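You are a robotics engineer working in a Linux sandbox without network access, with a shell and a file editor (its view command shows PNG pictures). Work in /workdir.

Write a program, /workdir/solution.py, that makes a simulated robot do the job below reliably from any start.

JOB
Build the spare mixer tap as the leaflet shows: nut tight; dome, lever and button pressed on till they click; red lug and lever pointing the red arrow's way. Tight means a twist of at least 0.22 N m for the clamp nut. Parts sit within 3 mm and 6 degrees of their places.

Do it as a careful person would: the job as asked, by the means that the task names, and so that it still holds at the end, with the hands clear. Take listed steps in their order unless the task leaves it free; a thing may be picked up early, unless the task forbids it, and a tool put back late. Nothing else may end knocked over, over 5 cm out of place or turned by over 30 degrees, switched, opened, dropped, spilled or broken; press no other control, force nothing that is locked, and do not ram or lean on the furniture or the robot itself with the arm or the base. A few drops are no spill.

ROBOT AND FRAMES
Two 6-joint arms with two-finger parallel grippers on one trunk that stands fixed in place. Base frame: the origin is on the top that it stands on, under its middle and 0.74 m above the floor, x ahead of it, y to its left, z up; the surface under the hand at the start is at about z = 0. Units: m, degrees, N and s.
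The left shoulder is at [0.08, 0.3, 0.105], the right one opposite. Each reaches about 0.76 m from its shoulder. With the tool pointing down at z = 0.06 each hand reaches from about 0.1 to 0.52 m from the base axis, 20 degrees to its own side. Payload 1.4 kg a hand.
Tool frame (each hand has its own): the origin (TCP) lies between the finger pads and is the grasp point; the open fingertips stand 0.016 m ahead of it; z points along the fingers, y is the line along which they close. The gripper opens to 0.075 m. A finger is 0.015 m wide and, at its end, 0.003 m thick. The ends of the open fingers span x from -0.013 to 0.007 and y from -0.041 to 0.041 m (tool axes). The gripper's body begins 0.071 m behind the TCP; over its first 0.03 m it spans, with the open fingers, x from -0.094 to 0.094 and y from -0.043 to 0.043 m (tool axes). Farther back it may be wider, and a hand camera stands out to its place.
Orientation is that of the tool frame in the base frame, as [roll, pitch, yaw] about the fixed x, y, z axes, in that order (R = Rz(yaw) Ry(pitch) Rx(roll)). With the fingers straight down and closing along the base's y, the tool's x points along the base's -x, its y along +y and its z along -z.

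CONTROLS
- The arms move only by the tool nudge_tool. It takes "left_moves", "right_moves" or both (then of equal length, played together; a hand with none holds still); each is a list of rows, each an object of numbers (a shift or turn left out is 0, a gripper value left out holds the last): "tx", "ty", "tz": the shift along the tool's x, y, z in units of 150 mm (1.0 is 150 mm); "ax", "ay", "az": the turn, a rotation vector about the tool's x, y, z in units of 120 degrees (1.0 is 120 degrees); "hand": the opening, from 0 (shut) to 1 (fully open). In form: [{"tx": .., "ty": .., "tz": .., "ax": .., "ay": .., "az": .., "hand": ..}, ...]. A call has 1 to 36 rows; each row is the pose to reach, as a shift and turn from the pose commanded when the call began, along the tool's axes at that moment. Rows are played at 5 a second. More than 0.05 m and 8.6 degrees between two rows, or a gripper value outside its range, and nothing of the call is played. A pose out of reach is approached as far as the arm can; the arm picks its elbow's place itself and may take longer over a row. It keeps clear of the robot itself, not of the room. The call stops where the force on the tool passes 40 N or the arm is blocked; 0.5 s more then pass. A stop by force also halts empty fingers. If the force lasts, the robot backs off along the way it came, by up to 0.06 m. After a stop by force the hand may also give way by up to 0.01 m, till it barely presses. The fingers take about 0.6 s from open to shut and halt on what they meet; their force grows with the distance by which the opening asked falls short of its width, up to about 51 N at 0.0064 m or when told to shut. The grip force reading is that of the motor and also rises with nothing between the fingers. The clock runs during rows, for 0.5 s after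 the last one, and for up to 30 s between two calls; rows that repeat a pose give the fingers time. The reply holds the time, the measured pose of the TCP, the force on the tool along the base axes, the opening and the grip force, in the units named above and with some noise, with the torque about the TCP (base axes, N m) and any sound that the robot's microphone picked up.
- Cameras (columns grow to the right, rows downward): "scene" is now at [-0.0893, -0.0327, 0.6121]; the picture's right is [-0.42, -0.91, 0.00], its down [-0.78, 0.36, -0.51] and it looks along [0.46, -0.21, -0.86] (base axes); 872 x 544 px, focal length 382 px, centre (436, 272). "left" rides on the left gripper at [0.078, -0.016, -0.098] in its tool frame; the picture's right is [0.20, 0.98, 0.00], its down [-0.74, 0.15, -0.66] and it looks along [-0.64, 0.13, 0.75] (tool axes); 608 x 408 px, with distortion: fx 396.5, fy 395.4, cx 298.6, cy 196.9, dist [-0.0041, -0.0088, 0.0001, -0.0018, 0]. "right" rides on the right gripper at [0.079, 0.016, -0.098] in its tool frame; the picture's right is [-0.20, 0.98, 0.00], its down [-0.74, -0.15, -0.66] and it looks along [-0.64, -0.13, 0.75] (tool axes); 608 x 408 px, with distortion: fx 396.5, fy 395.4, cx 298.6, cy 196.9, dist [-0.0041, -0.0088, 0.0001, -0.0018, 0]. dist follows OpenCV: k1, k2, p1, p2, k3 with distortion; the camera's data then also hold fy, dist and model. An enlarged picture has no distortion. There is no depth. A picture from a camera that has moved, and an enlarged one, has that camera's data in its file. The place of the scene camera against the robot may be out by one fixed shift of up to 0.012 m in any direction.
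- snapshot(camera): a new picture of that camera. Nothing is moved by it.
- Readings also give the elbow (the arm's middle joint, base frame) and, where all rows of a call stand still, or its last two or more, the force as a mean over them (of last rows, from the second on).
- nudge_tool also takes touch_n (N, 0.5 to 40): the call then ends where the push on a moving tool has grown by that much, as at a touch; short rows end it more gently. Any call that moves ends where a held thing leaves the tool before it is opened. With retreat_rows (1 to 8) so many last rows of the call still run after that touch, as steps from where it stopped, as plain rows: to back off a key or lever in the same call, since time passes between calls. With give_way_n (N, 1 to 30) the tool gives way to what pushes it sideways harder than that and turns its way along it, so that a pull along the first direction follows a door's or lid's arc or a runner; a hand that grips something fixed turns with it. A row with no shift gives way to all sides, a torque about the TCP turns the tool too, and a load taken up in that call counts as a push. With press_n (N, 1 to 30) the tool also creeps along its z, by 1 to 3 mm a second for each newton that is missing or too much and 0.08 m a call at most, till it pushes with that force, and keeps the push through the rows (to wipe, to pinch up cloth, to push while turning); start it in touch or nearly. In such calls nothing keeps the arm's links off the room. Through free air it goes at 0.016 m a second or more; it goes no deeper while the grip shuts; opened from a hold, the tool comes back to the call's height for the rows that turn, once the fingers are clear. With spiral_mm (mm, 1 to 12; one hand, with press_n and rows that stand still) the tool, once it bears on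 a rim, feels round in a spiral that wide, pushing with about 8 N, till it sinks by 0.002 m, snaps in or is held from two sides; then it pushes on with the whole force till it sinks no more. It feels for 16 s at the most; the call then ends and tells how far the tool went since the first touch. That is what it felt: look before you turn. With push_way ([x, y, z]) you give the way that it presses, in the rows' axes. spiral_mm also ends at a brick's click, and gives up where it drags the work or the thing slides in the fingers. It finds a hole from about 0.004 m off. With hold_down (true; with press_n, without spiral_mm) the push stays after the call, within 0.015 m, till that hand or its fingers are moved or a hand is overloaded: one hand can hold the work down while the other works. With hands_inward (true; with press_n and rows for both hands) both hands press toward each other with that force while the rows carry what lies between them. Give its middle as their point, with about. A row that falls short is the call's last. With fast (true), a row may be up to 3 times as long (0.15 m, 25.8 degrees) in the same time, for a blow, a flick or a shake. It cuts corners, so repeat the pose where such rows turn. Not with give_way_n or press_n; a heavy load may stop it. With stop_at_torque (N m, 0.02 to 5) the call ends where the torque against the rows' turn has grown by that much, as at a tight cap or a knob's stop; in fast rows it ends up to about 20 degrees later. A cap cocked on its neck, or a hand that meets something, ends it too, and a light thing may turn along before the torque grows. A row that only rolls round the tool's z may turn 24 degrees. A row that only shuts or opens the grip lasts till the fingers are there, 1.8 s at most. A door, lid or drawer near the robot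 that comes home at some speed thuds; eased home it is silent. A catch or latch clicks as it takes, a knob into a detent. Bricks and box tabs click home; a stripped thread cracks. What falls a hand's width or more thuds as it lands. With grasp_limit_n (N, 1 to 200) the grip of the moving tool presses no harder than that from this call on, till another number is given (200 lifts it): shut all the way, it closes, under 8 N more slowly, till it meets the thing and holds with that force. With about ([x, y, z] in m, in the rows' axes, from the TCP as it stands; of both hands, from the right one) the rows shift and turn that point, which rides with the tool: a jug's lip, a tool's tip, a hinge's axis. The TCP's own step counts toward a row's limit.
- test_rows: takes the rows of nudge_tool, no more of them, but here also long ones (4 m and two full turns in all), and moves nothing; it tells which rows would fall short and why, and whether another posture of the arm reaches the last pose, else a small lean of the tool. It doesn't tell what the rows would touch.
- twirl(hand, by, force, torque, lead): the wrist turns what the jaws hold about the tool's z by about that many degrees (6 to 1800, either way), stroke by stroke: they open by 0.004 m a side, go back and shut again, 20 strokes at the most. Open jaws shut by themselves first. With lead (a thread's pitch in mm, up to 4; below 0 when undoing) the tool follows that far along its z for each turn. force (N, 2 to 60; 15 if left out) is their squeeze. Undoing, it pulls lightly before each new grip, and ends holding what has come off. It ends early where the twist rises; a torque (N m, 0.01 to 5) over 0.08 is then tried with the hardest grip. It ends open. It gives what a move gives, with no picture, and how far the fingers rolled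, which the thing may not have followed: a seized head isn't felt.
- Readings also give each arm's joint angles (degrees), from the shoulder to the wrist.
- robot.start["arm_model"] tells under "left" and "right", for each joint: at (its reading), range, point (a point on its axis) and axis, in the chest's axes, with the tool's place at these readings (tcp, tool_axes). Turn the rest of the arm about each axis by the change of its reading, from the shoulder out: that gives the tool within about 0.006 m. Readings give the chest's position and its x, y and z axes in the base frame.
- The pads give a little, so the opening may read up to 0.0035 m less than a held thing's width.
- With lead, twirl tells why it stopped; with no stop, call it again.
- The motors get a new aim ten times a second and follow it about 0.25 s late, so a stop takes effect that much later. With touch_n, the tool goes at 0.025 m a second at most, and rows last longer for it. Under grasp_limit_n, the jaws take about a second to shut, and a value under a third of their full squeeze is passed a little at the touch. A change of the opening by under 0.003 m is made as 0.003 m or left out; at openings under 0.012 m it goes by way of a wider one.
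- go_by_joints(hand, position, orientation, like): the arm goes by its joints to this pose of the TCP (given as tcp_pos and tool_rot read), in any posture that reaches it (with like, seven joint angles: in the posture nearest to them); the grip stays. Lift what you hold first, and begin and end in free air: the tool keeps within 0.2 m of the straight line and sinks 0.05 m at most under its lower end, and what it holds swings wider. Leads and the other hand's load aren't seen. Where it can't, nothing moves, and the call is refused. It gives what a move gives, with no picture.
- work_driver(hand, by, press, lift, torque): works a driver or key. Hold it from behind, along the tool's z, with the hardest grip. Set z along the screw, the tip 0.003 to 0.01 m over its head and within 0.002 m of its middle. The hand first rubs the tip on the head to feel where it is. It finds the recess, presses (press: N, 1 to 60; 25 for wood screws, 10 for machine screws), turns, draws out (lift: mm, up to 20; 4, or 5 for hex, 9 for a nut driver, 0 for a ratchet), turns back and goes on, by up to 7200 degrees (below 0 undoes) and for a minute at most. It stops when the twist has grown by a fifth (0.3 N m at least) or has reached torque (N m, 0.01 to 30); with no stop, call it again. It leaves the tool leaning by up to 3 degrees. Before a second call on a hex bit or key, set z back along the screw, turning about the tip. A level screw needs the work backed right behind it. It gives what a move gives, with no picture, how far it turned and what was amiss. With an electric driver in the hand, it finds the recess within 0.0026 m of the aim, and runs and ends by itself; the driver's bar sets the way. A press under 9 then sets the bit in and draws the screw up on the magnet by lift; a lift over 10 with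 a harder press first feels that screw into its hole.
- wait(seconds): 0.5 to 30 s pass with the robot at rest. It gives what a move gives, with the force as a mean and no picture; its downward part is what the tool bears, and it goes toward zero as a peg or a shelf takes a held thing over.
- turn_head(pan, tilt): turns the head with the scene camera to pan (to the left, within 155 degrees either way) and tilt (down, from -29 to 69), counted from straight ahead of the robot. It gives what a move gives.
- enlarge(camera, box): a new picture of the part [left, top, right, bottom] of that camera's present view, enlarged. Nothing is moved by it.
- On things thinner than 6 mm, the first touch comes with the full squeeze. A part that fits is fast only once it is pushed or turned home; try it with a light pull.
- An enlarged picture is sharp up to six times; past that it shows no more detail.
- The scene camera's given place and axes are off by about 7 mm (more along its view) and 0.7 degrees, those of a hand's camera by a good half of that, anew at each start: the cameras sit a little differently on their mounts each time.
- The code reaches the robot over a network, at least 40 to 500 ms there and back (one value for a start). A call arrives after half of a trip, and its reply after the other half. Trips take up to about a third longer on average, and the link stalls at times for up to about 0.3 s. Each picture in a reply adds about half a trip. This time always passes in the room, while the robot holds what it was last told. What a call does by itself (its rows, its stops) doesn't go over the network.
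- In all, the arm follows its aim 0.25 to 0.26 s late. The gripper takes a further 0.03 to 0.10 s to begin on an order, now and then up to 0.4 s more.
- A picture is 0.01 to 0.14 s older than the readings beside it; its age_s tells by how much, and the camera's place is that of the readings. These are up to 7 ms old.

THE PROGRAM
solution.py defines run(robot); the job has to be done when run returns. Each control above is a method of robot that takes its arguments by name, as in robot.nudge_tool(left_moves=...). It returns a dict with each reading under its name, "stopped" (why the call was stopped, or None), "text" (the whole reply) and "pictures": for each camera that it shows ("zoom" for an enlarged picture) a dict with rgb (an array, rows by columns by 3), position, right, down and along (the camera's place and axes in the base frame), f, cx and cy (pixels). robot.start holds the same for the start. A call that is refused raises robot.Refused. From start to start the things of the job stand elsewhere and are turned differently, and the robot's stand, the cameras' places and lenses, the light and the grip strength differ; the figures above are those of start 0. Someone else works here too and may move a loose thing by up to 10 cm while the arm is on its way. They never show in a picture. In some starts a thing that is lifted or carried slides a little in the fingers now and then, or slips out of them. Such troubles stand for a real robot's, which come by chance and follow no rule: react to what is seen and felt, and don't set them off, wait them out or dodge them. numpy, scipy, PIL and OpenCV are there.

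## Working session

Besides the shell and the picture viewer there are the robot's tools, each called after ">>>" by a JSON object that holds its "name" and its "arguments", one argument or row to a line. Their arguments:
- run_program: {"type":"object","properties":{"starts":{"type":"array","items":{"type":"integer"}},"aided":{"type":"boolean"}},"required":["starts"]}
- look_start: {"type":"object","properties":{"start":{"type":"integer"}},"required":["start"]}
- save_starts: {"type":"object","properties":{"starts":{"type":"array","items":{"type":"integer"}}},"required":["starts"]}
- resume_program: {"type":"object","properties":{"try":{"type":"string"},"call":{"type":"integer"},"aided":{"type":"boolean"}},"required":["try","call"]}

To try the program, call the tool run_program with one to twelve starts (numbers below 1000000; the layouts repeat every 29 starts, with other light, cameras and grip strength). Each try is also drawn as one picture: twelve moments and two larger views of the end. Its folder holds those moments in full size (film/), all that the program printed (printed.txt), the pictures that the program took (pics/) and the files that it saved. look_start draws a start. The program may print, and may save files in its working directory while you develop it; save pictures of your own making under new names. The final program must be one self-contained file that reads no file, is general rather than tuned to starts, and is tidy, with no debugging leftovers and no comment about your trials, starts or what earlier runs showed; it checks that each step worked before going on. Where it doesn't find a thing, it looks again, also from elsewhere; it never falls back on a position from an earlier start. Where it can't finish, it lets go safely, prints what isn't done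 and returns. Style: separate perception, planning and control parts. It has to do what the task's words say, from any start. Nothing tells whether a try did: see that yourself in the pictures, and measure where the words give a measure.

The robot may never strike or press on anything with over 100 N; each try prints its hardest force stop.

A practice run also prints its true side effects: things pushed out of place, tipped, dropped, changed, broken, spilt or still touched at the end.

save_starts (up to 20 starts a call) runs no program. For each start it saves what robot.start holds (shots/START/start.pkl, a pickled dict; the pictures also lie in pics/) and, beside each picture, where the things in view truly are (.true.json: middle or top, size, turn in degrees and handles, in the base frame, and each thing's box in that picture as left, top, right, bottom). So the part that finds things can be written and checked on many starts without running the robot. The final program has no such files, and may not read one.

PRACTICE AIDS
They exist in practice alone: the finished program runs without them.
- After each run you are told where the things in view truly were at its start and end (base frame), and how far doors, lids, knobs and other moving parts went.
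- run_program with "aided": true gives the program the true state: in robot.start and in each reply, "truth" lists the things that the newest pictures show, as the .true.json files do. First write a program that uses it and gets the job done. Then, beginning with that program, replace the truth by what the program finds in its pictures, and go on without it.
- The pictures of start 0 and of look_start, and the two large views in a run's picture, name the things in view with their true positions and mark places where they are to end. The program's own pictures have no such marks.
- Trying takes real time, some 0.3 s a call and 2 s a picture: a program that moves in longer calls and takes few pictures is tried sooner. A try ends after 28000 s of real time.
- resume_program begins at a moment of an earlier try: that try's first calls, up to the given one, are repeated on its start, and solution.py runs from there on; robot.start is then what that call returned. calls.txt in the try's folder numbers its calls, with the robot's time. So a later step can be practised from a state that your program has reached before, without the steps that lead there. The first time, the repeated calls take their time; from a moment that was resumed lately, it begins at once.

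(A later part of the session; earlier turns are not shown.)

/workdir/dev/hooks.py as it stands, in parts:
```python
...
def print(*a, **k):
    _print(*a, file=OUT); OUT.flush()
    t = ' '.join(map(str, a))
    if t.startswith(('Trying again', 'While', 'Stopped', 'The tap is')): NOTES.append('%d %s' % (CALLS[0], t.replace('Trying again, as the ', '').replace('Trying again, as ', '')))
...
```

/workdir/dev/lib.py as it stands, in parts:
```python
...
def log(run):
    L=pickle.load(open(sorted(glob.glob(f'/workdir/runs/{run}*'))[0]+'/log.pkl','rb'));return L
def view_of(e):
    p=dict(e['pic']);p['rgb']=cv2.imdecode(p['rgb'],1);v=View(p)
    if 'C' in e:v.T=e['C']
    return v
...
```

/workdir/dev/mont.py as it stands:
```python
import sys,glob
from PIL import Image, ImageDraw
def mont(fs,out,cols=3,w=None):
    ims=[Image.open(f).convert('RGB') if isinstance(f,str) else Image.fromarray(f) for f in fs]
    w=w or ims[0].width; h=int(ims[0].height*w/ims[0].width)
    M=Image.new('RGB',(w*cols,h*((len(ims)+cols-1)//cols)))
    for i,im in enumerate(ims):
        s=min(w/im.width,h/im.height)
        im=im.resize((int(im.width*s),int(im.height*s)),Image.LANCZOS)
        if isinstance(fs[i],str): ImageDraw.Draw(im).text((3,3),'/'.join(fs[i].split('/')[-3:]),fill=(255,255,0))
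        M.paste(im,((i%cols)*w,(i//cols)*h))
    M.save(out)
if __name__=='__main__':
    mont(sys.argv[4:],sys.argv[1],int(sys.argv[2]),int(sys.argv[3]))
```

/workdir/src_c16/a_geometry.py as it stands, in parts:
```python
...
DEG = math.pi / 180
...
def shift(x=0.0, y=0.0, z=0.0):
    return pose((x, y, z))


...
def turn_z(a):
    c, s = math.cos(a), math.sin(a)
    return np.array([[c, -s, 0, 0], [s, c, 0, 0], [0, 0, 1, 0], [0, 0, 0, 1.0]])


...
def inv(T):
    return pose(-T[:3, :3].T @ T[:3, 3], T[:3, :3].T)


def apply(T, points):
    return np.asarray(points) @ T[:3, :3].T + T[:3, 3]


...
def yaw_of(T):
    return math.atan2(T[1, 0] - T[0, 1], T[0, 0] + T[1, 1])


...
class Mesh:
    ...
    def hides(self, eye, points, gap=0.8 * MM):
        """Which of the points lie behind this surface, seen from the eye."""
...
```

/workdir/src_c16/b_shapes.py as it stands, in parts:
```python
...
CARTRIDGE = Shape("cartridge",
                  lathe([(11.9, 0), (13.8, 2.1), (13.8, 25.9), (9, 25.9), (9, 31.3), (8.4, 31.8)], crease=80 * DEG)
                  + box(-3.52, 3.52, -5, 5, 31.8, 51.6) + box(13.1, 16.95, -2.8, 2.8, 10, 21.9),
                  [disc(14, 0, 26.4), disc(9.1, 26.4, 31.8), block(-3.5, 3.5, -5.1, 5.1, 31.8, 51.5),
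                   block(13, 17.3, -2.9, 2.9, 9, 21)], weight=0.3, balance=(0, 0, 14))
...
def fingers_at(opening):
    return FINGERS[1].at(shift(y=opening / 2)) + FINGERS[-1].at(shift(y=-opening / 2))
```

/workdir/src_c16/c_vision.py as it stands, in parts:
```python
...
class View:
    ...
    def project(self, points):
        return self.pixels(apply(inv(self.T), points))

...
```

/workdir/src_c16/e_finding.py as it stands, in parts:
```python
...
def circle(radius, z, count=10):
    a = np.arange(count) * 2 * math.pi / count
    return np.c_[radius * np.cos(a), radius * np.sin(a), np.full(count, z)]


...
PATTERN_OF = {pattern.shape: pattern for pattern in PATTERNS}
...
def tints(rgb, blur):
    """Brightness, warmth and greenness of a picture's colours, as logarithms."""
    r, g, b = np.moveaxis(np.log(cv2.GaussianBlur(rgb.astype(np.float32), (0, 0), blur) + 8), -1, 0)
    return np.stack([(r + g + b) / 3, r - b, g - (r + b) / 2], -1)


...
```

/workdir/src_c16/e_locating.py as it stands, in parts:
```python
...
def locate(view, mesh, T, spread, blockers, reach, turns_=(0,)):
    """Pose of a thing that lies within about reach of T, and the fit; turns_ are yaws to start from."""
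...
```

```bash
cd /workdir; cat dev/lib.py | head -120; cat dev/r.sh; cat src/b_shapes.py | sed -n 60,186p
```

```text
import glob,json,pickle,sys,time,os
for _f in sorted(glob.glob('/workdir/src/[a-y]_*.py')):
    exec(compile(open(_f).read(),_f,'exec'))
from PIL import Image
from mont import mont
np.set_printoptions(precision=4,suppress=True,linewidth=170)
def load(png):
    j=json.load(open(png[:-4]+'.json'));j['rgb']=np.array(Image.open(png).convert('RGB'));return View(j)
def draw(view,things,scale=1,blockers=(),crop=False,img=None):
    im=cv2.resize(view.rgb,None,fx=scale,fy=scale,interpolation=cv2.INTER_CUBIC) if img is None else img
    allp=[]
    for m,T in things:
        t=Trace(view,m,T,[(a,b) for a,b in things if a is not m]+list(blockers))
        if not len(t.uv):continue
        o,s=view.edges_across(t.uv,t.normals,2);hit=((abs(o)<1.2)&(s>.2)).any(1)
        for p,h in zip(t.uv,hit):
            q=(p+.5)*scale-.5;allp.append(q)
            cv2.circle(im,(int(round(q[0]*8)),int(round(q[1]*8))),8,(0,255,255) if h else (255,0,255),-1,cv2.LINE_AA,3)
    if crop and allp:
        a=np.maximum(np.min(allp,0)-25,0).astype(int);b=(np.max(allp,0)+25).astype(int);im=im[a[1]:b[1],a[0]:b[0]]
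    return np.ascontiguousarray(im)
def bundle(items,build,p0,ps,widths=(4,3,2,1.4,1,.7,.7),pose_s=[.01]*3+[.05]*3,verbose=True,count=500):
    """items: list of dict(view,T,blockers); fits the shape parameters and every pose"""
    p=np.array(p0,float);p0=p.copy();ps=np.array(ps,float);n=len(p)
    for w in widths:
        D=[];cache={}
        for it in items:
            key=it.get('op');bb=build if key is None else build(key)
            if key not in cache:
                m=bb(p);cache[key]=m,[bb(p+np.eye(n)[i]*1e-2) if ps[i]>0 else m for i in range(n)]
            m,ms=cache[key]
            v,T=it['view'],it['T'];t=Trace(v,m,T,it.get('blockers',()),count)
            if len(t.uv)<10: D.append(None);continue
            P=t.points(m)
            Jp=np.stack([((v.pixels(apply(moved(T,s),P))-t.uv)*t.normals).sum(1)/1e-5 for s in np.eye(6)*1e-5],1)
            Js=np.stack([((v.pixels(apply(T,t.points(mm)))-t.uv)*t.normals).sum(1)/1e-2 for mm in ms],1)
            o,s=v.edges_across(t.uv,t.normals,int(3*w+2));D.append([Jp,Js,o,s,np.zeros(6)])
        dp=np.zeros(n);Pp=np.diag(np.maximum(ps,1e-6)**-2.)
        for k in range(6):
            sig=max(.6,w*(1-.08*k));H=Pp.copy();g=-Pp@(p+dp-p0);keep=[]
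            for d,it in zip(D,items):
                if d is None:keep.append(None);continue
                Jp,Js,o,s,dx=d;miss=o-(Jp@dx+Js@dp)[:,None];od=s*np.exp(-.5*(miss/sig)**2);tr=od/(od.sum(1,keepdims=True)+.12)
                W=tr.sum(1)/sig**2/4;r=(tr*miss).sum(1)/sig**2/4
                PP=np.diag(np.array(it.get('s',pose_s))**-2.)
                A=np.linalg.inv(Jp.T@(Jp*W[:,None])+PP);Bm=Jp.T@(Js*W[:,None]);gp=Jp.T@r-PP@dx
                H+=Js.T@(Js*W[:,None])-Bm.T@A@Bm;g+=Js.T@r-Bm.T@A@gp;keep.append((A,Bm,gp))
                it['support']=float(((abs(miss)<1.2)&(s>.2)).any(1).mean())
            st=np.linalg.solve(H,g);dp+=st
            for d,kp in zip(D,keep):
                if d is not None:d[4]+=kp[0]@(kp[2]-kp[1]@st)
        p+=dp
        for d,it in zip(D,items):
            if d is not None:it['T']=moved(it['T'],d[4])
    if verbose:print('p',p.round(2),'\n sd',np.sqrt(np.diag(np.linalg.inv(H))).round(2),'\n support',np.round([it.get('support',0) for it in items],2))
    return p
def tool_of(r,side): return pose(r[side+'_tcp_pos'],Rotation.from_euler('xyz',r[side+'_tool_rot'],degrees=True).as_matrix())
def things(r):
    t=r['truth'];return t['things'] if isinstance(t,dict) else t
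def rectify(view,T,x0,x1,y0,y1,px=4,grid=10,gain=1):
    """picture warped onto the plane z=0 of pose T (camera frame), mm ranges; x right, y up"""
    xs=np.arange(x0,x1,1/px);ys=np.arange(y1,y0,-1/px);X,Y=np.meshgrid(xs,ys)
    uv=view.pixels(apply(T,np.stack([X,Y,0*X],-1)*MM)).astype(np.float32)
    im=cv2.remap(view.rgb,uv,None,cv2.INTER_CUBIC)
    if gain!=1: im=(255*(im/255.)**(1/gain)).astype(np.uint8)
    o=im.copy()
    for g in range(int(np.ceil(x0/grid))*grid,int(x1),grid):
        cv2.line(o,(int((g-x0)*px),0),(int((g-x0)*px),im.shape[0]),(255,0,0) if g==0 else (0,255,255),1)
    for g in range(int(np.ceil(y0/grid))*grid,int(y1),grid):
        cv2.line(o,(0,int((y1-g)*px)),(im.shape[1],int((y1-g)*px)),(255,0,0) if g==0 else (0,255,255),1)
    im=cv2.addWeighted(im,.7,o,.3,0)
    for g in range(int(np.ceil(x0/grid/2))*grid*2,int(x1),grid*2): cv2.putText(im,str(g),(int((g-x0)*px)+1,12),0,.4,(255,255,0),1)
    for g in range(int(np.ceil(y0/grid/2))*grid*2,int(y1),grid*2): cv2.putText(im,str(g),(1,int((y1-g)*px)-1),0,.4,(255,255,0),1)
    return im
TRUE_SHAPES={'mixer tap body':BOARD,'deck gasket':GASKET,'deck plate':PLATE,'swivel spout':SPOUT,'bearing ring':RING,'tap cartridge':CARTRIDGE,'clamp nut':NUT,'dome cover':DOME,'steel lever':LEVER,'lever button':BUTTON,'spout stand':STAND,'leaflet':LEAFLET,'plate rest':REST}
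def thing_of(t):
    sh=TRUE_SHAPES[t['name']];yaw=t['yaw']*DEG
    if sh in(STAND,): R=turn_z(yaw)
    elif sh is REST: R=turn_z(yaw)
    elif sh is LEAFLET: R=turn_z(yaw+90*DEG)
    else: R=turn_z(yaw-90*DEG)
    mid=sh.middle
    if sh is SPOUT:
        mid=np.array([.0855,0,.063]);R=R@(turn_y(t['tilt']*DEG) if t['tilt']<60 else turn_x(90*DEG))
    T=pose(t['centre'])@R@pose(-mid)
    if sh is not SPOUT and t['tilt']<3: T[2,3]=t['foot_top_z'][0]
    return Thing(sh,T)
def layout(st):
    out=[]
    for c in('scene','left','right'):
        for t in json.load(open(f'/workdir/shots/{st}/pics/000_{c}.true.json'))['things']:
            if t['name'] in TRUE_SHAPES and abs(t['centre'][1])<.8 and not any(o['name']==t['name'] and o['centre']==t['centre'] for o in out): out.append(t)
    return [thing_of(t) for t in out]
U6=np.r_[[1e3]*3,[1/DEG]*3]
SHAPES={s.name:s for s in TRUE_SHAPES.values()}
def log(run):
    L=pickle.load(open(sorted(glob.glob(f'/workdir/runs/{run}*'))[0]+'/log.pkl','rb'));return L
def view_of(e):
    p=dict(e['pic']);p['rgb']=cv2.imdecode(p['rgb'],1);v=View(p)
    if 'C' in e:v.T=e['C']
    return v
def track(L,side,start):
    """per nudge: commanded joints of all rows, measured joints after"""
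    aim=tool_of(start,side);out=[];B=inv(ARM_BASES[side])
    for e in L:
        rows=e['args'].get(side+'_moves')
        if e['name']!='nudge_tool' or not rows:continue
        P=[aim@twist(np.array([r[k] for k in ROW_KEYS])*ROW_UNITS) for r in rows]
        m=tool_of(e['r'],side);out.append((e['n'],inverse(B@np.array([aim]+P),True),inverse(B@m,True),e))
        aim=m if e['r']['stopped'] else P[-1]
    return out
def scatter(sets,out,cols=3,size=420):
    ims=[]
    for title,x,y,xr,yr in sets:
        im=np.full((size*2//3,size,3),255,np.uint8);H,W=im.shape[:2]
        fx=lambda v:int((v-xr[0])/(xr[1]-xr[0])*W);fy=lambda v:int(H-(v-yr[0])/(yr[1]-yr[0])*H)
        for g in np.linspace(*xr,9):cv2.line(im,(fx(g),0),(fx(g),H),(225,225,225));cv2.putText(im,'%.2g'%g,(fx(g),H-3),0,.35,(0,0,0))
        for g in np.linspace(*yr,9):cv2.line(im,(0,fy(g)),(W,fy(g)),(225,225,225));cv2.putText(im,'%.2g'%g,(2,fy(g)),0,.35,(0,0,0))
        for a,b in zip(x,y):cv2.circle(im,(fx(np.clip(a,*xr)),fy(np.clip(b,*yr))),2,(200,0,0),-1)
        cv2.putText(im,title,(40,15),0,.5,(0,0,200));ims.append(im)
r () 
{ 
    awk -v a=$2 -v b=$3 '{ if (match($0,/\[[0-9]+ /)) n=substr($0,RSTART+1,RLENGTH-2)+0 } n>=a && n<=b' runs/$1/out.txt | grep -v "travel\|\] tap " | cut -c1-${4:-175}
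}


class Shape:
    """What a thing looks like (mesh) and what it is in the way of (solids)."""

    def __init__(self, name, mesh, solids, weight=0.0, balance=(0, 0, 0)):
        self.name, self.mesh, self.solids = name, mesh, solids
        self.weight, self.balance = weight, np.array(balance) * MM
        self.top = float(mesh.vertices[:, 2].max())
        self.middle = (mesh.vertices.min(0) + mesh.vertices.max(0)) / 2
        self.radius = float(np.linalg.norm(mesh.vertices - self.middle, axis=1).max())
        self.skin = np.vstack([skin_of(solid) for solid in solids])


def skin_of(solid, spacing=0.025):
    """Points spread over the rims of a solid."""
    T, half, rounding = solid
    a = np.arange(8) * math.pi / 4 + math.pi / 8
    way = np.c_[np.cos(a), np.sin(a)]
    corners = np.sign(way) * (half[:2] - rounding) + way * rounding
    rim = np.vstack([np.linspace(p, q, max(1, int(norm(p - q) / spacing)), endpoint=False)
                     for p, q in zip(corners, np.roll(corners, 1, axis=0))])
    heights = np.linspace(-half[2], half[2], 2 + int(1.25 * half[2] / spacing))
    return apply(T, np.vstack([np.c_[rim, np.full(len(rim), z)] for z in heights]))


DECK = 40.9
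POST_TOP = 127.0
PIN_Y = 95.75
HANDLE = shift(15 * MM, 0, 15.4 * MM) @ turn_y(-16.8 * DEG)
SPOUT_PATH = [(24, 20.9, 11.2), (62, 51.0, 11.8), (100, 83.5, 13.1), (120, 97.6, 13.6), (140, 106.5, 15.6),
              (156, 111.8, 17.4), (164.5, 111.0, 17.8), (170.7, 105.6, 17.3), (177.9, 92.5, 16.6)]


def board_mesh():
    mesh = box(-80, 80, -150, 150, 4.3, DECK) + lathe(
        [(18.75, DECK), (18.75, 68.2), (18.75, 70.7), (18.75, 97.3), (18.75, 99.7), (18.75, 112.3), (17.8, 113.3),
         (17.8, 124.2), (16.5, POST_TOP), (14.9, POST_TOP), (14.3, 126.2), (14.3, 102)],
        drawn=(1, 2, 3, 4, 10), crease=80 * DEG)
    for side in (-1, 1):
        mesh += box(13.8, 17.6, *sorted((side * 3.6, side * 6.0)), 113.1, 127.2)
        mesh += lathe([(2.77, DECK), (2.77, DECK + 6.7), (1.2, DECK + 10.7)], sides=12).at(shift(y=side * PIN_Y * MM))
    arrow = np.array([(53.5, -11, DECK + 0.1), (73.5, 0, DECK + 0.1), (53.5, 11, DECK + 0.1)]) * MM
    return mesh + Mesh(arrow, [(0, 1, 2)], [(0, 1), (1, 2), (0, 2)])


def lever_mesh():
    hub = lathe([(16.7, 0), (18, 1.2), (18, 17.2), (16.07, 21.4), (3.93, 22.3), (3.93, 25.7), (2.94, 27.4)],
                drawn=(3,), crease=70 * DEG)
    section = np.array([(-1, -1.65), (-0.9, -2.28), (0.9, -2.28), (1, -1.65), (1, 1.65), (0.9, 2.28), (-0.9, 2.28), (-1, 1.65)])
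    loops = [np.c_[np.full(8, x), section * (half, 1)] * MM for x, half in ((0, 7.63), (49.4, 6.25), (54.8, 3.95))]
    socket = Mesh(np.array([(-3.6, -5.2, -0.05), (-3.6, 5.2, -0.05), (3.6, 5.2, -0.05), (3.6, -5.2, -0.05)]) * MM,
                  [(0, 1, 2), (0, 2, 3)], [(0, 1), (1, 2), (2, 3), (0, 3)])
    return hub + socket + loft(loops, crease=75 * DEG).at(HANDLE)


LEAFLET_FACE = shift(-91 * MM, 0, 5 * MM) @ turn_y(30 * DEG)


def leaflet_mesh():
    """The leaning sheet with its printed frame, on its foot."""
    def frame(x, y, low, high):
        return Mesh(np.array([(x, y, low), (x, -y, low), (x, -y, high), (x, y, high)]) * MM,
                    [(0, 1, 2), (0, 2, 3)], [(0, 1), (1, 2), (2, 3), (0, 3)])

    return (frame(0, 210, 0, 297) + frame(-0.1, 201.5, 7, 267)).at(LEAFLET_FACE) + box(-96, 96, -210, 210, 0, 4)


BOARD = Shape("board", board_mesh(),
              [block(-80, 80, -150, 150, 0, DECK), disc(18.75, DECK, POST_TOP),
               disc(3, DECK, DECK + 11, y=PIN_Y), disc(3, DECK, DECK + 11, y=-PIN_Y)])
LEAFLET = Shape("leaflet", leaflet_mesh(),
                placed([block(-6, 30, -213, 213, -8, 300)], LEAFLET_FACE) + [block(-20, 98, -213, 213, 0, 150)])
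STAND = Shape("spout stand", box(-36, 194, -36, 36, 0, 14) + lathe([(18.8, 14), (18.8, 52), (15.5, 56.5)], crease=80 * DEG),
              [block(-36, 194, -36, 36, 0, 14), disc(18.8, 14, 57)])
REST = Shape("plate rest", box(-85, 85, 55, 69, 0, 13.5) + box(-85, 85, -69, -55, 0, 13.5) + box(-6, 6, -55, 55, 0, 5),
             [block(-85, 85, 55, 70, 0, 14), block(-85, 85, -70, -55, 0, 14), block(-6, 6, -55, 55, 0, 6)])
GASKET = Shape("gasket",
               slab([(28, 127, 0), (28, 127, 4)]) + hole(19.4, 4) + hole(3.5, 4, y=PIN_Y) + hole(3.5, 4, y=-PIN_Y),
               [block(-28, 28, -127, 127, 0, 4, 28)], weight=0.4)
PLATE = Shape("deck plate", slab([(27.5, 126, 0), (27.5, 126, 7.5), (26.6, 125.1, 10), (24.5, 123, 11)]) + hole(19.4, 11),
              [block(-27.5, 27.5, -126, 126, 0, 11, 27.5)], weight=1.5)
RING = Shape("bearing ring",
             lathe([(19, 7.2), (19, 0.9), (19.8, 0), (23.5, 0), (24, 0.6), (24, 7.5), (23.5, 8), (19.8, 8), (19, 7.2)],
                   drawn=(0, 5, 6, 7), caps=False, crease=60 * DEG),
             [disc(24, 0, 8)], balance=(0, 0, 4))
SPOUT = Shape("spout",
              lathe([(19.25, 39.9), (19.25, 1.1), (24.7, 1.1), (24.7, 41), (20.4, 41), (19.25, 39.9)],
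                    drawn=(0, 4), caps=False, crease=80 * DEG) + pipe(SPOUT_PATH, 24.7),
              [disc(24.7, 0, 41)] + [rod(a[:2], b[:2], (a[2] + b[2]) / 2) for a, b in zip(SPOUT_PATH, SPOUT_PATH[1:])],
              weight=3.5, balance=(100, 0, 75))
CARTRIDGE = Shape("cartridge",
                  lathe([(11.9, 0), (13.8, 2.1), (13.8, 25.9), (9, 25.9), (9, 31.3), (8.4, 31.8)], crease=80 * DEG)
                  + box(-3.52, 3.52, -5, 5, 31.8, 51.6) + box(13.1, 16.95, -2.8, 2.8, 10, 21.9),
                  [disc(14, 0, 26.4), disc(9.1, 26.4, 31.8), block(-3.5, 3.5, -5.1, 5.1, 31.8, 51.5),
                   block(13, 17.3, -2.9, 2.9, 9, 21)], weight=0.3, balance=(0, 0, 14))
NUT = Shape("clamp nut", lathe([(21.4, 0), (21.4, 16.6), (20.3, 17.7), (9.6, 17.7), (9.6, 13.7)],
                               drawn=(2, 3, 4), crease=80 * DEG) + bore(18.5),
            [disc(21.5, 0, 18)], weight=0.4, balance=(0, 0, 10))
DOME = Shape("dome", lathe([(24.8, 0), (25.25, 0.7), (25.25, 14.7), (24.8, 20.2), (21.1, 23.9), (16.9, 25.1), (9.9, 25.1),
                            (9.9, 20.3)], crease=80 * DEG) + bore(22.3),
             [disc(25, 0, 26)], weight=0.6, balance=(0, 0, 14))
LEVER = Shape("lever", lever_mesh(), [disc(18, 0, 22), disc(3.8, 22, 27.4)]
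              + placed([block(0, 55, -7, 7, -2.4, 2.4)], HANDLE), weight=0.6, balance=(6, 0, 13))
BUTTON = Shape("button", lathe([(8.5, 0), (8.5, 8.2), (5, 9.9), (0.3, 10.5)], drawn=(1,), crease=80 * DEG) + bore(4.05),
               [disc(8.5, 0, 10.5)], balance=(0, 0, 5))

# Sections of a finger: z, back edge x, inner face y at the back and at the front, outer face y at the front.
FINGER_SECTIONS = [(-62.8, -95.4, 4.7, 3.8, 21.4), (-50, -93.2, 3.5, 3.1, 21.5), (-40, -57.1, 2.5, 2.5, 17.5),
                   (-28, -43.3, 1.2, 1.7, 12.6), (-16, -30.7, 0, 1, 7.55), (-6, -24, 0, 1, 5.07),
                   (4, -17.1, 0, 1, 3.56), (16.4, -5.1, 0, 0.7, 1.3)]
FINGER_FRONT = 6.5
FINGERTIP = np.array([1.0, 0.0, 16.3]) * MM
FULL_OPENING = 75 * MM


def finger_mesh(side):
    loops = [np.array([(back, y_back, z), (FINGER_FRONT, y_front, z), (FINGER_FRONT, outer, z),
                       (back, min(outer, y_back + 10), z)]) for z, back, y_back, y_front, outer in FINGER_SECTIONS]
    return loft([(loop * (1, side, 1))[::side] * MM for loop in loops])


FINGERS = {side: finger_mesh(side) for side in (1, -1)}


def fingers_at(opening):
    return FINGERS[1].at(shift(y=opening / 2)) + FINGERS[-1].at(shift(y=-opening / 2))
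```

```bash
cd /workdir/dev; cat > t19.py <<'EOF'
from lib import *
L=log('041_start129')
pat=PATTERN_OF[CARTRIDGE]
ims=[]
for n,T in ((291,shift(.155,.05,0)@turn_z(120*DEG)),(293,shift(.1554,.0503,0)@turn_z(-60*DEG))):
    e=[e for e in L if e['n']==n][0];v=view_of(e)
    bl=[] if e['side']=='scene' else [(fingers_at(e['opening']),inv(e['mount']))]
    spread=[.006,.006,.002,.006,.006,.4] if bl else [.008,.008,.008,.015,.015,.01/CARTRIDGE.radius]
    R=[]
    for front in pat.fronts:
        Tf,fit=locate(v,CARTRIDGE.mesh,T@front,spread,bl,.012 if bl else .008,pat.turns)
        R.append((fit.count*fit.support,Tf))
    Tf=max(R,key=lambda r:r[0])[1]
    uv=v.project(apply(Tf,pat.mark))
    print(n,e['side'],yaw_of(Tf)/DEG,uv,CARTRIDGE.mesh.hides(apply(inv(Tf),v.T[:3,3]),pat.mark))
    for p in uv:
        patch=cv2.getRectSubPix(v.rgb,(5,5),tuple(map(float,p)))
        print(patch.reshape(-1,3).mean(0),tints(patch,.3).reshape(-1,3).mean(0))
    c=v.project(apply(Tf,np.array([0,0,.02])))
    x0,y0=int(c[0])-70,int(c[1])-70
    crop=cv2.getRectSubPix(v.rgb,(140,140),(x0+69.5,y0+69.5))
    im=cv2.resize(np.clip(crop*1.8,0,255).astype(np.uint8),None,fx=4,fy=4,interpolation=cv2.INTER_NEAREST)
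    for p in uv: cv2.circle(im,(int((p[0]-x0+.5)*4),int((p[1]-y0+.5)*4)),10,(255,255,0),1)
    ims.append(im)
cv2.imwrite('/tmp/a.png',np.hstack(ims)[...,::-1])
EOF
python t19.py
```

```text
291 scene 120.01230628149023 [[380.2141 306.7339]
 [379.8149 316.7691]] [ True False]
[92.32 27.16 22.36] [ 3.8591  1.1948 -0.4506]
[80.84 47.6  35.84] [ 4.0677  0.747  -0.1256]
293 right 120.2928210329791 [[346.6082 135.0863]
 [348.4851 112.428 ]] [ True False]
[90.2  21.16 15.88] [ 3.7079  1.4158 -0.5077]
[55.56 22.76 13.92] [ 3.5539  1.0669 -0.1933]
```

View /tmp/a.png

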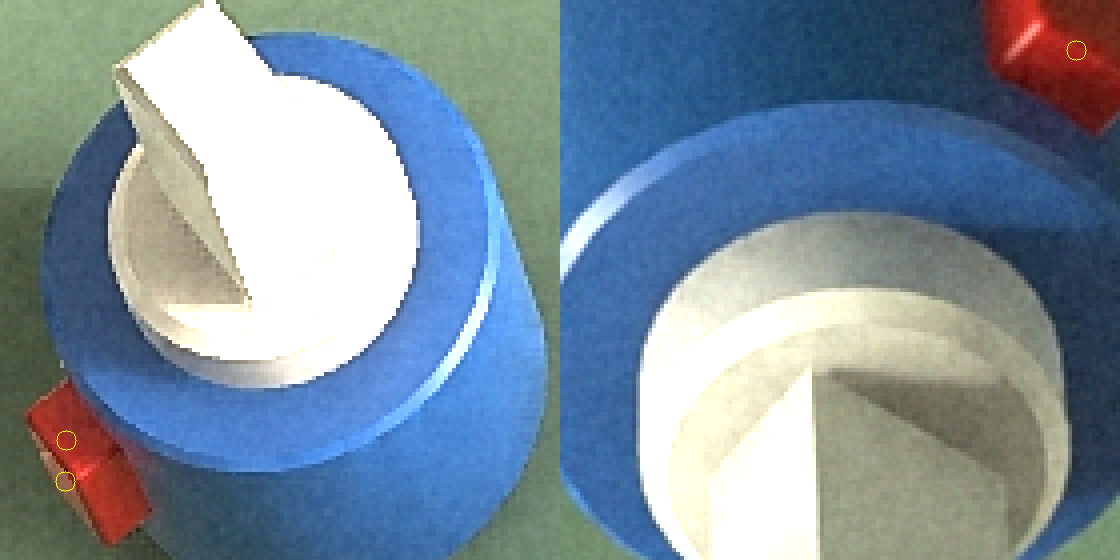

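```bash
cd /workdir; grep -n "def hides" -A14 src/a_geometry.py; cat dev/sv1.py; cat dev/ed.py
```

```text
144:    def hides(self, eye, points, gap=0.8 * MM):
145-        """Which of the points lie behind this surface, seen from the eye."""
146-        a, b, c = (self.vertices[self.faces[self.facing(eye)]] - eye).transpose(1, 0, 2)
147-        rays = points - eye
148-        volume = (a * np.cross(b, c)).sum(1)
149-        u, v, w = (rays.astype(np.float32) @ (np.cross(p, q) / volume[:, None]).T.astype(np.float32)
150-                   for p, q in ((b, c), (c, a), (a, b)))
151-        beyond = 1 + gap / np.linalg.norm(rays, axis=1, keepdims=True)
152-        return ((u > 1e-5) & (v > 1e-5) & (w > 1e-5) & (u + v + w > beyond)).any(1)
153-
154-
155-def loft(loops, drawn=(), caps=True, crease=50 * DEG):
156-    """Skin over loops of equal length, each anticlockwise seen from the next; drawn loops always show."""
157-    count = len(loops[0])
158-    faces = []
from lib import *
import re
for d in sorted(glob.glob('../runs/0[23][0-9]_start*')):
    fs=sorted(glob.glob(d+'/state_*gasket.pkl'))
    if not fs: continue
    st=int(re.search(r'start(\d+)',d).group(1));W=pickle.load(open(fs[0],'rb'))['world']['things']
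    tr=layout(st%29);B=[t for t in tr if t.shape is BOARD][0].T;Bk=[t[1] for t in W if t[0]=='board'][0]
    C=B@inv(Bk);bad=[]
    if norm(offset(B,Bk)[:3])>.03: C=np.eye(4)
    for n,T,f in W:
        c=[t for t in tr if t.shape.name==n]
        if not c or n in('board',): continue
        sh=SHAPES[n];t=min(c,key=lambda t:norm(t.middle()-apply(C@T,sh.middle)));dm=norm(t.middle()-apply(C@T,sh.middle))*1e3
        dy=abs(wrap(yaw_of(C@T)-yaw_of(t.T)))/DEG if n in('spout','lever','cartridge','spout stand') else 0
        dt=abs(tilt_of(T)-tilt_of(t.T))/DEG
        if (dm>12 or dy>7 or dt>6) and not(n=='spout' and tilt_of(t.T)>60*DEG) : bad.append('%s %.0fmm y%.0f t%.0f'%(n,dm,dy,dt))
    if bad: print(d[8:],st%29,bad)
def sub(f,a,b):
    f='/workdir/'+f;s=open(f).read();assert s.count(a)==1,(f,a,s.count(a));open(f,'w').write(s.replace(a,b))
def between(f,a,b,new):
    f='/workdir/'+f;s=open(f).read();assert s.count(a)==1,(f,a,s.count(a));i=s.index(a);j=s.index(b,i+1) if b else len(s);open(f,'w').write(s[:i]+new+s[j:])
```

```bash
cd /workdir; cat src/j_job.py src/i_survey.py
```

```text
# ======================================================================================
# THE JOB: the leaflet's steps in their order, each checked and tried again where it failed
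# ======================================================================================

ATTEMPTS = 12


class Job:
    def __init__(self, robot):
        self.worker = Worker(robot)
        self.room, self.hands, self.surveyor = self.worker.room, self.worker.hands, Surveyor(self.worker)
        self.steps, self.done = leaflet_steps(), 0
        self.spout_step = next(step for step in self.steps if step.shape is SPOUT)

    def persist(self, action, *arguments):
        """Tries an action till it works, clearing up after each mishap."""
        for _ in range(3):
            try:
                return action(*arguments)
            except Trouble as trouble:
                self.recover(trouble)
        return action(*arguments)

    def holder(self):
        return next((hand for hand in self.hands.values() if hand.load is not None), None)

    def free_hands(self, keep=False):
        """Parks the hands, and sets down what they hold unless it is to be kept."""
        for attempt in range(4):
            try:
                for hand in sorted(self.hands.values(), key=lambda hand: hand.load is None, reverse=attempt % 2 == 0):
                    if not hand.parked():
                        self.worker.withdraw(hand)
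                        if hand.load is None and self.holder():
                            self.worker.park(but=self.holder())
                if self.holder() and not keep:
                    self.put_down(self.holder())
                return self.worker.park()
            except Trouble as trouble:
                print(f"While clearing up, {trouble}.")

    def recover(self, trouble, step=None, keep=False):
        """Frees the hands after a mishap and looks round again, at need also with the hands' cameras."""
        print(f"Trying again, as {trouble}.")
        self.free_hands(keep)
        try:
            self.surveyor.survey(step)
            if step and not self.room.all(step.shape):
                self.surveyor.search_by_hand([step.shape])
        except Trouble as more:
            print(f"While looking round, {more}.")
            self.free_hands(keep)

    def put_down(self, hand):
        step = next(step for step in self.steps if step.shape is hand.load.shape)
        self.worker.set_down(hand, plan_put_down(self.room, self.worker.space(hand), hand.load, step,
                                                 inv(hand.held), hand.opening()))

    def calibrate(self, hand):
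        self.worker.calibrate(hand)
        self.worker.park()
        if not self.surveyor.check_board():
            raise Missing("the board was moved")

    def prepare(self):
        self.worker.unfold()
        self.persist(self.surveyor.survey)
        for hand in self.hands.values():
            self.persist(self.calibrate, hand)
        self.persist(self.surveyor.search_by_hand, [step.shape for step in self.steps])

    def fetch(self, step, fines):
        """Gets a part of this step into a hand, and by way of the mat if need be, so that it can go home."""
        for _ in range(5):
            under_spout = apply(self.room.board.T, (0.13, 0, 0))
            plans = [(plan_carry(self.room, thing, step, fines), thing) for thing in self.room.all(step.shape)]
            if not plans:
                raise Missing(f"the {step.shape.name} was not found")
            carry, thing = min(plans, key=lambda plan: plan[0].cost - 99 * self.room.on_tap(plan[1].T)
                               - 5 * (norm(plan[1].T[:3, 3] - under_spout) < 0.13))
            if not np.isfinite(carry.cost):
                thing.lost = True
                raise Trouble(f"the {step.shape.name} cannot be taken where it lies")
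            hand = self.hands[carry.side]
            self.worker.park(but=hand)
            try:
                if not self.worker.take(hand, thing, carry, step.squeeze):
                    continue
            except Trouble as trouble:
                fines.taking.append((carry.side, carry.grip, 1.5 if isinstance(trouble, Missing) else 6.0))
                raise
            if carry.spot is None:
                (fines.taking if carry.handed else fines.fitting).append((carry.side, carry.grip, 1.0))
                return self.worker.hand_over(hand, step, fines) if carry.handed else hand
            self.worker.set_down(hand, carry.spot)
            fines.taking.clear()
            self.worker.park()
            self.surveyor.survey(step)
        raise Trouble(f"no grasp brings the {step.shape.name} home")

    def seated(self, thing, step):
        """Whether the part shows on the tap at its height, level and turned the right way."""
        self.worker.park()
        if not self.surveyor.inspect(thing, step):
            return False
        T = inv(self.room.board.T) @ thing.T
        turned = np.abs(wrap(step.yaws - yaw_of(T))).min() if step.keyed else 0.0
        slack = 0.0045 if step.crown or step.shape is NUT else 0.0025
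        return T[2, 3] < step.home + slack and tilt_of(T) < 5 * DEG and turned < 5 * DEG

    def mount(self, step):
        """Brings one part home on the tap; returns it."""
        fines, searches = Fines(), 0
        for attempt in range(ATTEMPTS):
            try:
                for thing in self.surveyor.lying():
                    if attempt and thing.shape is step.shape and self.room.on_tap(thing.T) and self.seated(thing, step):
                        return thing
                if not self.holder():
                    self.make_way(wary=len(fines.fitting) > 2)
                    self.surveyor.remember(step)
                hand = self.holder() or self.fetch(step, fines)
                thing, clicks = hand.load, self.worker.rig.clicks
                home = self.worker.slide_on(hand, step, self.worker.hover(hand, step, step.snug or attempt > 1))
                if step.crown:
                    self.worker.press(hand, home[:3, 3], clicks)
                self.worker.let_go(hand)
                if self.seated(thing, step):
                    return thing
                raise Trouble(f"the {step.shape.name} does not sit right")
            except Trouble as trouble:
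                awkward = isinstance(trouble, Awkward) and self.holder()
                if awkward:
                    fines.fitting.append((awkward.side, inv(awkward.held), 3.0))
                self.recover(trouble, step, keep=attempt % 2 == 0 and not awkward)
                searches = 0 if self.room.all(step.shape) else searches + 1
                if searches == 3:
                    raise Missing(f"the {step.shape.name} was not found")
        raise Trouble(f"the {step.shape.name} could not be fitted")

    def make_way(self, wary):
        """Swivels the spout aside where it hinders the next step; if wary, also where it only narrows the choice."""
        later = self.steps[self.done:]
        for spout in self.room.all(SPOUT, fitted=True):
            now = yaw_of(inv(self.room.board.T) @ spout.T)
            if wary:
                self.point_spout(best_spout_yaw(self.room, spout, later[:1], choice=8))
            elif later[0] is self.steps[self.steps.index(self.spout_step) + 1] or hindrance(self.room, spout, now, later[:1]) > 5:
                self.point_spout(best_spout_yaw(self.room, spout, later))

    def point_spout(self, yaw):
        """Swivels the spout till it shows pointing along that yaw from the arrow."""
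        spout, aim, arrived = self.room.all(SPOUT, fitted=True)[0], yaw, False
        for attempt in range(7):
            self.worker.park()
            if not self.surveyor.inspect(spout, self.spout_step):
                raise Missing("the spout does not show on the tap")
            self.room.seat(spout, self.spout_step.home)
            miss = wrap(yaw_of(inv(self.room.board.T) @ spout.T) - yaw)
            if abs(miss) < (12 if yaw or self.done < len(self.steps) else 1.2 + 0.5 * attempt) * DEG:
                return
            aim -= arrived * np.clip(miss, -4 * DEG, 4 * DEG)
            arrived = self.worker.swivel(spout, self.spout_step, aim)
        raise Trouble("the spout does not point the right way")

    def screw_down(self, nut, step, height):
        """Tightens the nut that was put on at that height."""
        self.worker.tighten(nut, step)
        self.worker.park()
        if self.surveyor.inspect(nut, step) and nut.T[2, 3] > max(height, step.home) - 0.002:
            raise Trouble("the nut has not gone down")
        self.room.seat(nut, step.home - THREAD_RUN)

    def click_home(self, thing, step):
        if not self.worker.press_on_top(thing, step):
            raise Trouble(f"the {step.shape.name} did not click")

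    def build(self):
        for step in self.steps[self.done:]:
            clicks = self.worker.rig.clicks
            thing = self.mount(step)
            height = thing.T[2, 3]
            self.room.seat(thing, step.home)
            if step.shape is NUT:
                self.persist(self.screw_down, thing, step, height)
            if step.crown and self.worker.rig.clicks == clicks:
                self.persist(self.click_home, thing, step)
            self.done += 1
        self.persist(self.point_spout, 0.0)

    def give_up(self, trouble):
        """Lets go safely and tells what is left to do."""
        self.free_hands()
        left = [step.shape.name for step in self.steps[self.done:]] or ["the spout's direction"]
        print(f"Stopped, as {trouble}. Not done: {', '.join(left)}.")


def run(robot):
    job = Job(robot)
    try:
        job.prepare()
        job.build()
        print("The tap is built.")
    except Trouble as trouble:
        job.give_up(trouble)


# ======================================================================================
# PERCEPTION: keeping the room up to date
# ======================================================================================

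AHEAD = (-10, 57)
LOOKS = (AHEAD, (-48, 55), (30, 55))


class Surveyor:
    """Finds the things on the mat and measures those on the tap, while the arms are parked."""

    def __init__(self, worker):
        self.worker, self.room, self.head = worker, worker.room, worker.head
        self.mat_points, self.forgotten, self.doubts, self.views = np.zeros((0, 2)), [], [], 0
        self.cells = self.odds = self.before = None

    def face_board(self):
        if self.head.angles != AHEAD:
            self.head.turn(*AHEAD)

    def lacking(self):
        """The patterns of the things whose places are not known."""
        return [pattern for pattern in PATTERNS if sum(t.shape is pattern.shape for t in self.room.things) < pattern.count]

    def lying(self):
        """The things that are neither fitted nor held."""
        return [thing for thing in self.room.things
                if not thing.fitted and all(thing is not hand.load for hand in self.worker.hands.values())]

    def forget(self, thing):
        self.room.things.remove(thing)
        self.forgotten.append(thing)
        self.doubts.append(thing)

    def chart(self, view):
        """Sorts a view into paints, leaving out the robot and what lies beyond the mat."""
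        chart, hands = Chart(view), self.worker.hands.values()
        if self.room.board is None or self.head.angles not in self.head.errors:
            self.mat_points = np.vstack([self.mat_points, chart.mat_points()])
            if len(self.mat_points) < 8:
                raise Missing("the mat does not show")
            self.room.set_mat(mat_borders(self.mat_points))
        chart.hide_robot([TRUNK_FOOT] + [solid for hand in hands for solid in self.room.arm_solids(hand.side, hand.q())])
        chart.hide_beyond(self.room.mat)
        for hand in hands:
            chart.hide(fingers_at(hand.opening()), hand.tool())
            if hand.load is not None:
                chart.hide(hand.load.shape.mesh, hand.part())
        return chart

    def may_have_fallen(self, shape):
        return shape not in FIXTURES and any(thing.shape is shape for thing in self.forgotten)

    def plausible(self, eye, thing, others):
        """Whether a part can lie there: neither in the table, nor in another part or the robot's feet; and the scene
        camera is not believed where it has twice shown that part in vain."""
        middle, room = thing.middle(), self.room
        misleading = sum(old.shape is thing.shape and norm(old.middle() - middle) < 0.015 for old in self.doubts) > 1
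        return (apply(thing.T, thing.shape.mesh.vertices)[:, 2].min() > -0.005 and not (misleading and eye is self.head)
                and distance([TRUNK_FOOT, *room.arm_feet()], middle[None] * (1, 1, 0))[0] > min(thing.shape.radius / 2, 0.012)
                and all(norm(other.middle() - middle) > 0.014 or other.fitted or other.shape in FIXTURES for other in others))

    def examine(self, eye, pattern, poses, itself=None):
        """Looks closely at a place where a thing may lie; gives its pose if it does."""
        shape, room = pattern.shape, self.room
        fallen, others = self.may_have_fallen(shape), [thing for thing in room.things if thing is not itself]
        view = eye.picture(np.vstack([apply(T, shape.skin) + (0.03 if fallen else 0.015) * way
                                      for T in poses for way in CORNERS]))
        blockers = view.fingers + [(thing.shape.mesh, inv(view.T) @ thing.T) for thing in others]
        T, fit = identify(view, pattern, poses, blockers, room.supports(itself), fallen)
        shown = fit.support > pattern.least and fit.count > 60
        if fallen and shape is not SPOUT and tilt_of(T) > 3 * DEG:
            shown &= min(fit.support, fit.coverage()[1]) > 0.6
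        if shape not in FIXTURES:
            shown &= view.inside(view.project(apply(T, shape.mesh.vertices))).mean() > 0.6
            shown &= self.plausible(eye, Thing(shape, T), others)
        return T if shown else None

    def search(self, eye, chart, pattern):
        """Yields the poses of such things that a chart shows."""
        for (poses, _), _ in zip(chart.search(pattern), range(3 + pattern.count)):
            T = self.examine(eye, pattern, poses + self.on_supports(chart.view, pattern.shape, poses))
            if T is not None:
                yield T

    def on_supports(self, view, shape, poses):
        """The poses on top of other things that look much like these on the mat, and the spout's on its peg."""
        found = [raised(stand.T, 0.014) for stand in self.room.all(STAND) if shape is SPOUT
                 and min(norm(stand.middle() - apply(T, shape.middle)) for T in poses) < 0.15]
        for where, half, rounding in self.room.supports() if self.may_have_fallen(shape) else ():
            rays = [view.T[:3, 3] - apply(T, shape.middle) for T in poses]
            higher = [pose(ray * (where[2, 3] + half[2]) / ray[2]) @ T for ray, T in zip(rays, poses)]
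            found += [T for T in higher
                      if distance([(where, half, rounding)], apply(T, shape.middle)[None])[0] < min(shape.top, FAR)]
        return found

    def find_board(self):
        """Finds the board for the first time; that sight of it levels the base frame."""
        for angles in LOOKS:
            for T in self.search(self.head, self.chart(self.head.turn(*angles)), BOARD_PATTERN):
                self.room.board = Thing(BOARD, T, fitted=True)
                self.room.things.append(self.room.board)
                return self.look(angles)
        raise Missing("the board was not found")

    def check_board(self):
        """Tells whether the board stands where it stood, and if not finds where it has been pushed."""
        view, known = self.look(AHEAD), self.room.board.T

        def found_from(poses):
            T = self.examine(self.head, BOARD_PATTERN, poses, self.room.board)
            return T if T is None else min((T, T @ turn_z(math.pi)), key=lambda T: norm(offset(known, T)[3:]))

        T = found_from([known])
        if T is not None and norm(offset(known, T) * (1, 1, 1, 0, 0, 0.1)) < 0.002:
            return True
        rough, _ = locate(view, self.room.tap_mesh(), known, [0.1, 0.1, 0.002, 0.01, 0.01, 0.2], [], 0.13,
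                          np.arange(-6, 7) * 0.08)
        T = found_from([rough, known])
        if T is None:
            raise Missing("the board is not where it was")
        self.room.move_board(T)
        return False

    def look(self, angles):
        """The whole view at this pan and tilt, where the camera's error is measured on the board once."""
        view = self.head.turn(*angles)
        if angles not in self.head.errors:
            self.chart(view)
            close = self.head.picture(apply(self.room.board.T, BOARD.skin))
            seen, fit = sight_board(close, self.room.board, [], False)
            error = inv(close.told) @ (self.room.board.T @ inv(seen) if fit.support > 0.5 else close.T)
            self.head.errors[angles] = error
            view.T = self.head.camera()
        return view

    def in_view(self, chart, thing):
        points = apply(thing.T, thing.shape.skin)
        shown = chart.shows(points)
        for other in self.room.things:
            if other is not thing:
                shown &= ~other.shape.mesh.hides(apply(inv(other.T), chart.view.T[:3, 3]), apply(inv(other.T), points))
        return shown.mean() > 0.7

    def recheck(self, chart, doubted):
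        """Measures anew the things whose paints do not show where they should, and those of the doubted shape."""
        for thing in self.lying():
            pattern = PATTERN_OF[thing.shape]
            if not self.room.on_tap(thing.T) and self.in_view(chart, thing) \
                    and (thing.shape is doubted or chart.match(pattern, thing.T) < 0.58):
                T = self.examine(self.head, pattern, [thing.T], thing)
                if T is None:
                    self.forget(thing)
                else:
                    thing.T = T

    def add_found(self, eye, chart, patterns):
        for pattern in patterns:
            for T in self.search(eye, chart, pattern):
                self.room.things.append(Thing(pattern.shape, T))
                if pattern.shape not in (STAND, REST):
                    chart.hide(pattern.shape.mesh, T)
                if pattern not in self.lacking():
                    break

    def take_in(self, eye, view, doubted=None):
        """Forgets what is no longer where a view should show it, and adds what it shows of the lacking things."""
        chart = self.chart(view)
        if eye is self.head:
            self.recheck(chart, doubted)
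        for thing in self.room.things:
            if thing.shape not in (STAND, REST):
                chart.hide(thing.shape.mesh, thing.T)
        self.add_found(eye, chart, self.lacking())
        self.weigh_cells(chart, eye is self.head)

    def weigh_cells(self, chart, from_afar):
        """A lacking thing is not where the mat shows bare, and likelier where something unknown shows, unless close
        looks keep failing to tell what that is."""
        spots = self.cells + lattice((-0.009, 0, 0.009), (-0.009, 0, 0.009), 0)[:, None]
        shown, bare = (np.array([chart.shows(points, paint) for points in spots]) for paint in (None, "mat"))
        odd = (shown & ~bare).any(0) & (self.odds > 0)
        self.odds[odd] = np.where(from_afar | (self.odds[odd] == 1), 4, 0.4 * self.odds[odd])
        self.odds[bare.all(0)] = 0

    def survey(self, step=None):
        """Brings the room up to date with the scene camera; the parts for this step are found anew."""
        if self.room.board is None:
            self.find_board()
        else:
            self.check_board()
        for thing in self.lying():
            if thing.lost or (step and self.room.on_tap(thing.T) and not self.inspect(thing, step)):
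                self.forget(thing)
        self.cells = self.room.mat_cells()
        self.odds = np.ones(len(self.cells))
        for old in [thing for thing in self.forgotten if step and thing.shape is step.shape][-1:]:
            self.trace_back(Thing(old.shape, old.T), step)
        for angles in LOOKS:
            self.take_in(self.head, self.look(angles), step.shape if step and angles == AHEAD else None)
            if not self.lacking():
                break
        self.face_board()

    def remember(self, step):
        """Keeps a view of the room as it is, against which the part of this step will stand out if it falls."""
        if self.room.all(step.shape) and PATTERN_OF[step.shape] not in self.lacking():
            self.before = self.look(AHEAD)

    def trace_back(self, thing, step):
        """Looks for a lost part on the tap, then wherever the room has changed, and then where it last lay."""
        pattern, last = PATTERN_OF[thing.shape], thing.T
        if pattern in self.lacking() and self.before is not None:
            chart = self.chart(self.look(AHEAD))
            chart.keep_changes(self.before)
            if self.inspect(thing, step, 0.6) and chart.shows(apply(thing.T, thing.shape.skin), "mat").mean() < 0.75:
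                self.room.things.append(thing)
            else:
                self.add_found(self.head, chart, [pattern])
        if pattern in self.lacking() and last[2, 3] < 0.07:
            T = self.examine(self.head, pattern, [last])
            self.room.things += [] if T is None else [Thing(thing.shape, T)]

    def search_by_hand(self, wanted):
        """Looks with the hands' cameras where the scene camera cannot, first near the last known places, for as
        long as one of the wanted shapes is lacking."""
        for seed in self.views + np.arange(20):
            weights = self.odds * (distance(self.room.solids(), self.cells) > 0.008)
            if not any(pattern.shape in wanted for pattern in self.lacking()) or not weights.any():
                break
            for old in [thing for thing in self.forgotten if thing.shape in wanted][-2:]:
                weights *= np.where(np.linalg.norm(self.cells[:, :2] - old.middle()[:2], axis=1) < 0.13, 5, 1)
            cells, weights = self.cells[weights > 0], weights[weights > 0]
            gain, q, hand = max(((*next_search_view(self.room.space(hand.side), cells, weights, seed), hand)
                                 for hand in self.worker.hands.values() if hand.load is None), key=lambda plan: plan[0])
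            if gain > 0:
                self.views += 1
                self.worker.park(but=hand)
                self.worker.travel(hand, q, FULL_OPENING)
                view = hand.picture()
                self.odds[np.linalg.norm(view.project(self.cells) - view.centre + (0, 60), axis=1) < 120] *= 0.7
                self.take_in(hand, view)
        self.doubts = []
        self.worker.park()

    def inspect(self, thing, step, least=0.4):
        """Measures a part on the tap and puts its pose right; tells whether it is there at all."""
        board, shape = self.room.board.T, step.shape
        self.face_board()
        yaw = yaw_of(inv(board) @ thing.T)
        yaw = step.yaws[np.abs(wrap(step.yaws - yaw)).argmin()] if step.keyed else yaw
        rises = np.arange(-THREAD_RUN * (shape is NUT), min(step.entry - step.home, 0.03) + 0.002, 0.004)
        homes = [shift(z=step.home + rise) @ turn_z(yaw) for rise in rises]
        if shape is SPOUT:
            homes += [homes[0] @ turn_z(aside * DEG) for aside in (-12, -9, -6, -3, 3, 6, 9, 12)]
        view = self.head.picture(np.vstack([apply(board @ T, shape.skin) + 0.012 * way
                                            for T in homes for way in CORNERS]))
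        swing = {SPOUT: 0.15, CARTRIDGE: 0.06, LEVER: 0.06, GASKET: 0.02, PLATE: 0.02}.get(shape, 1e-4)
        T, fit = locate_on_tap(view, board, self.room.tap_mesh([thing]), shape, homes, swing, [])
        shown = fit.support > least and T[2, 3] > homes[0][2, 3] - 0.003
        if shown:
            thing.T = board @ T
        return shown
```

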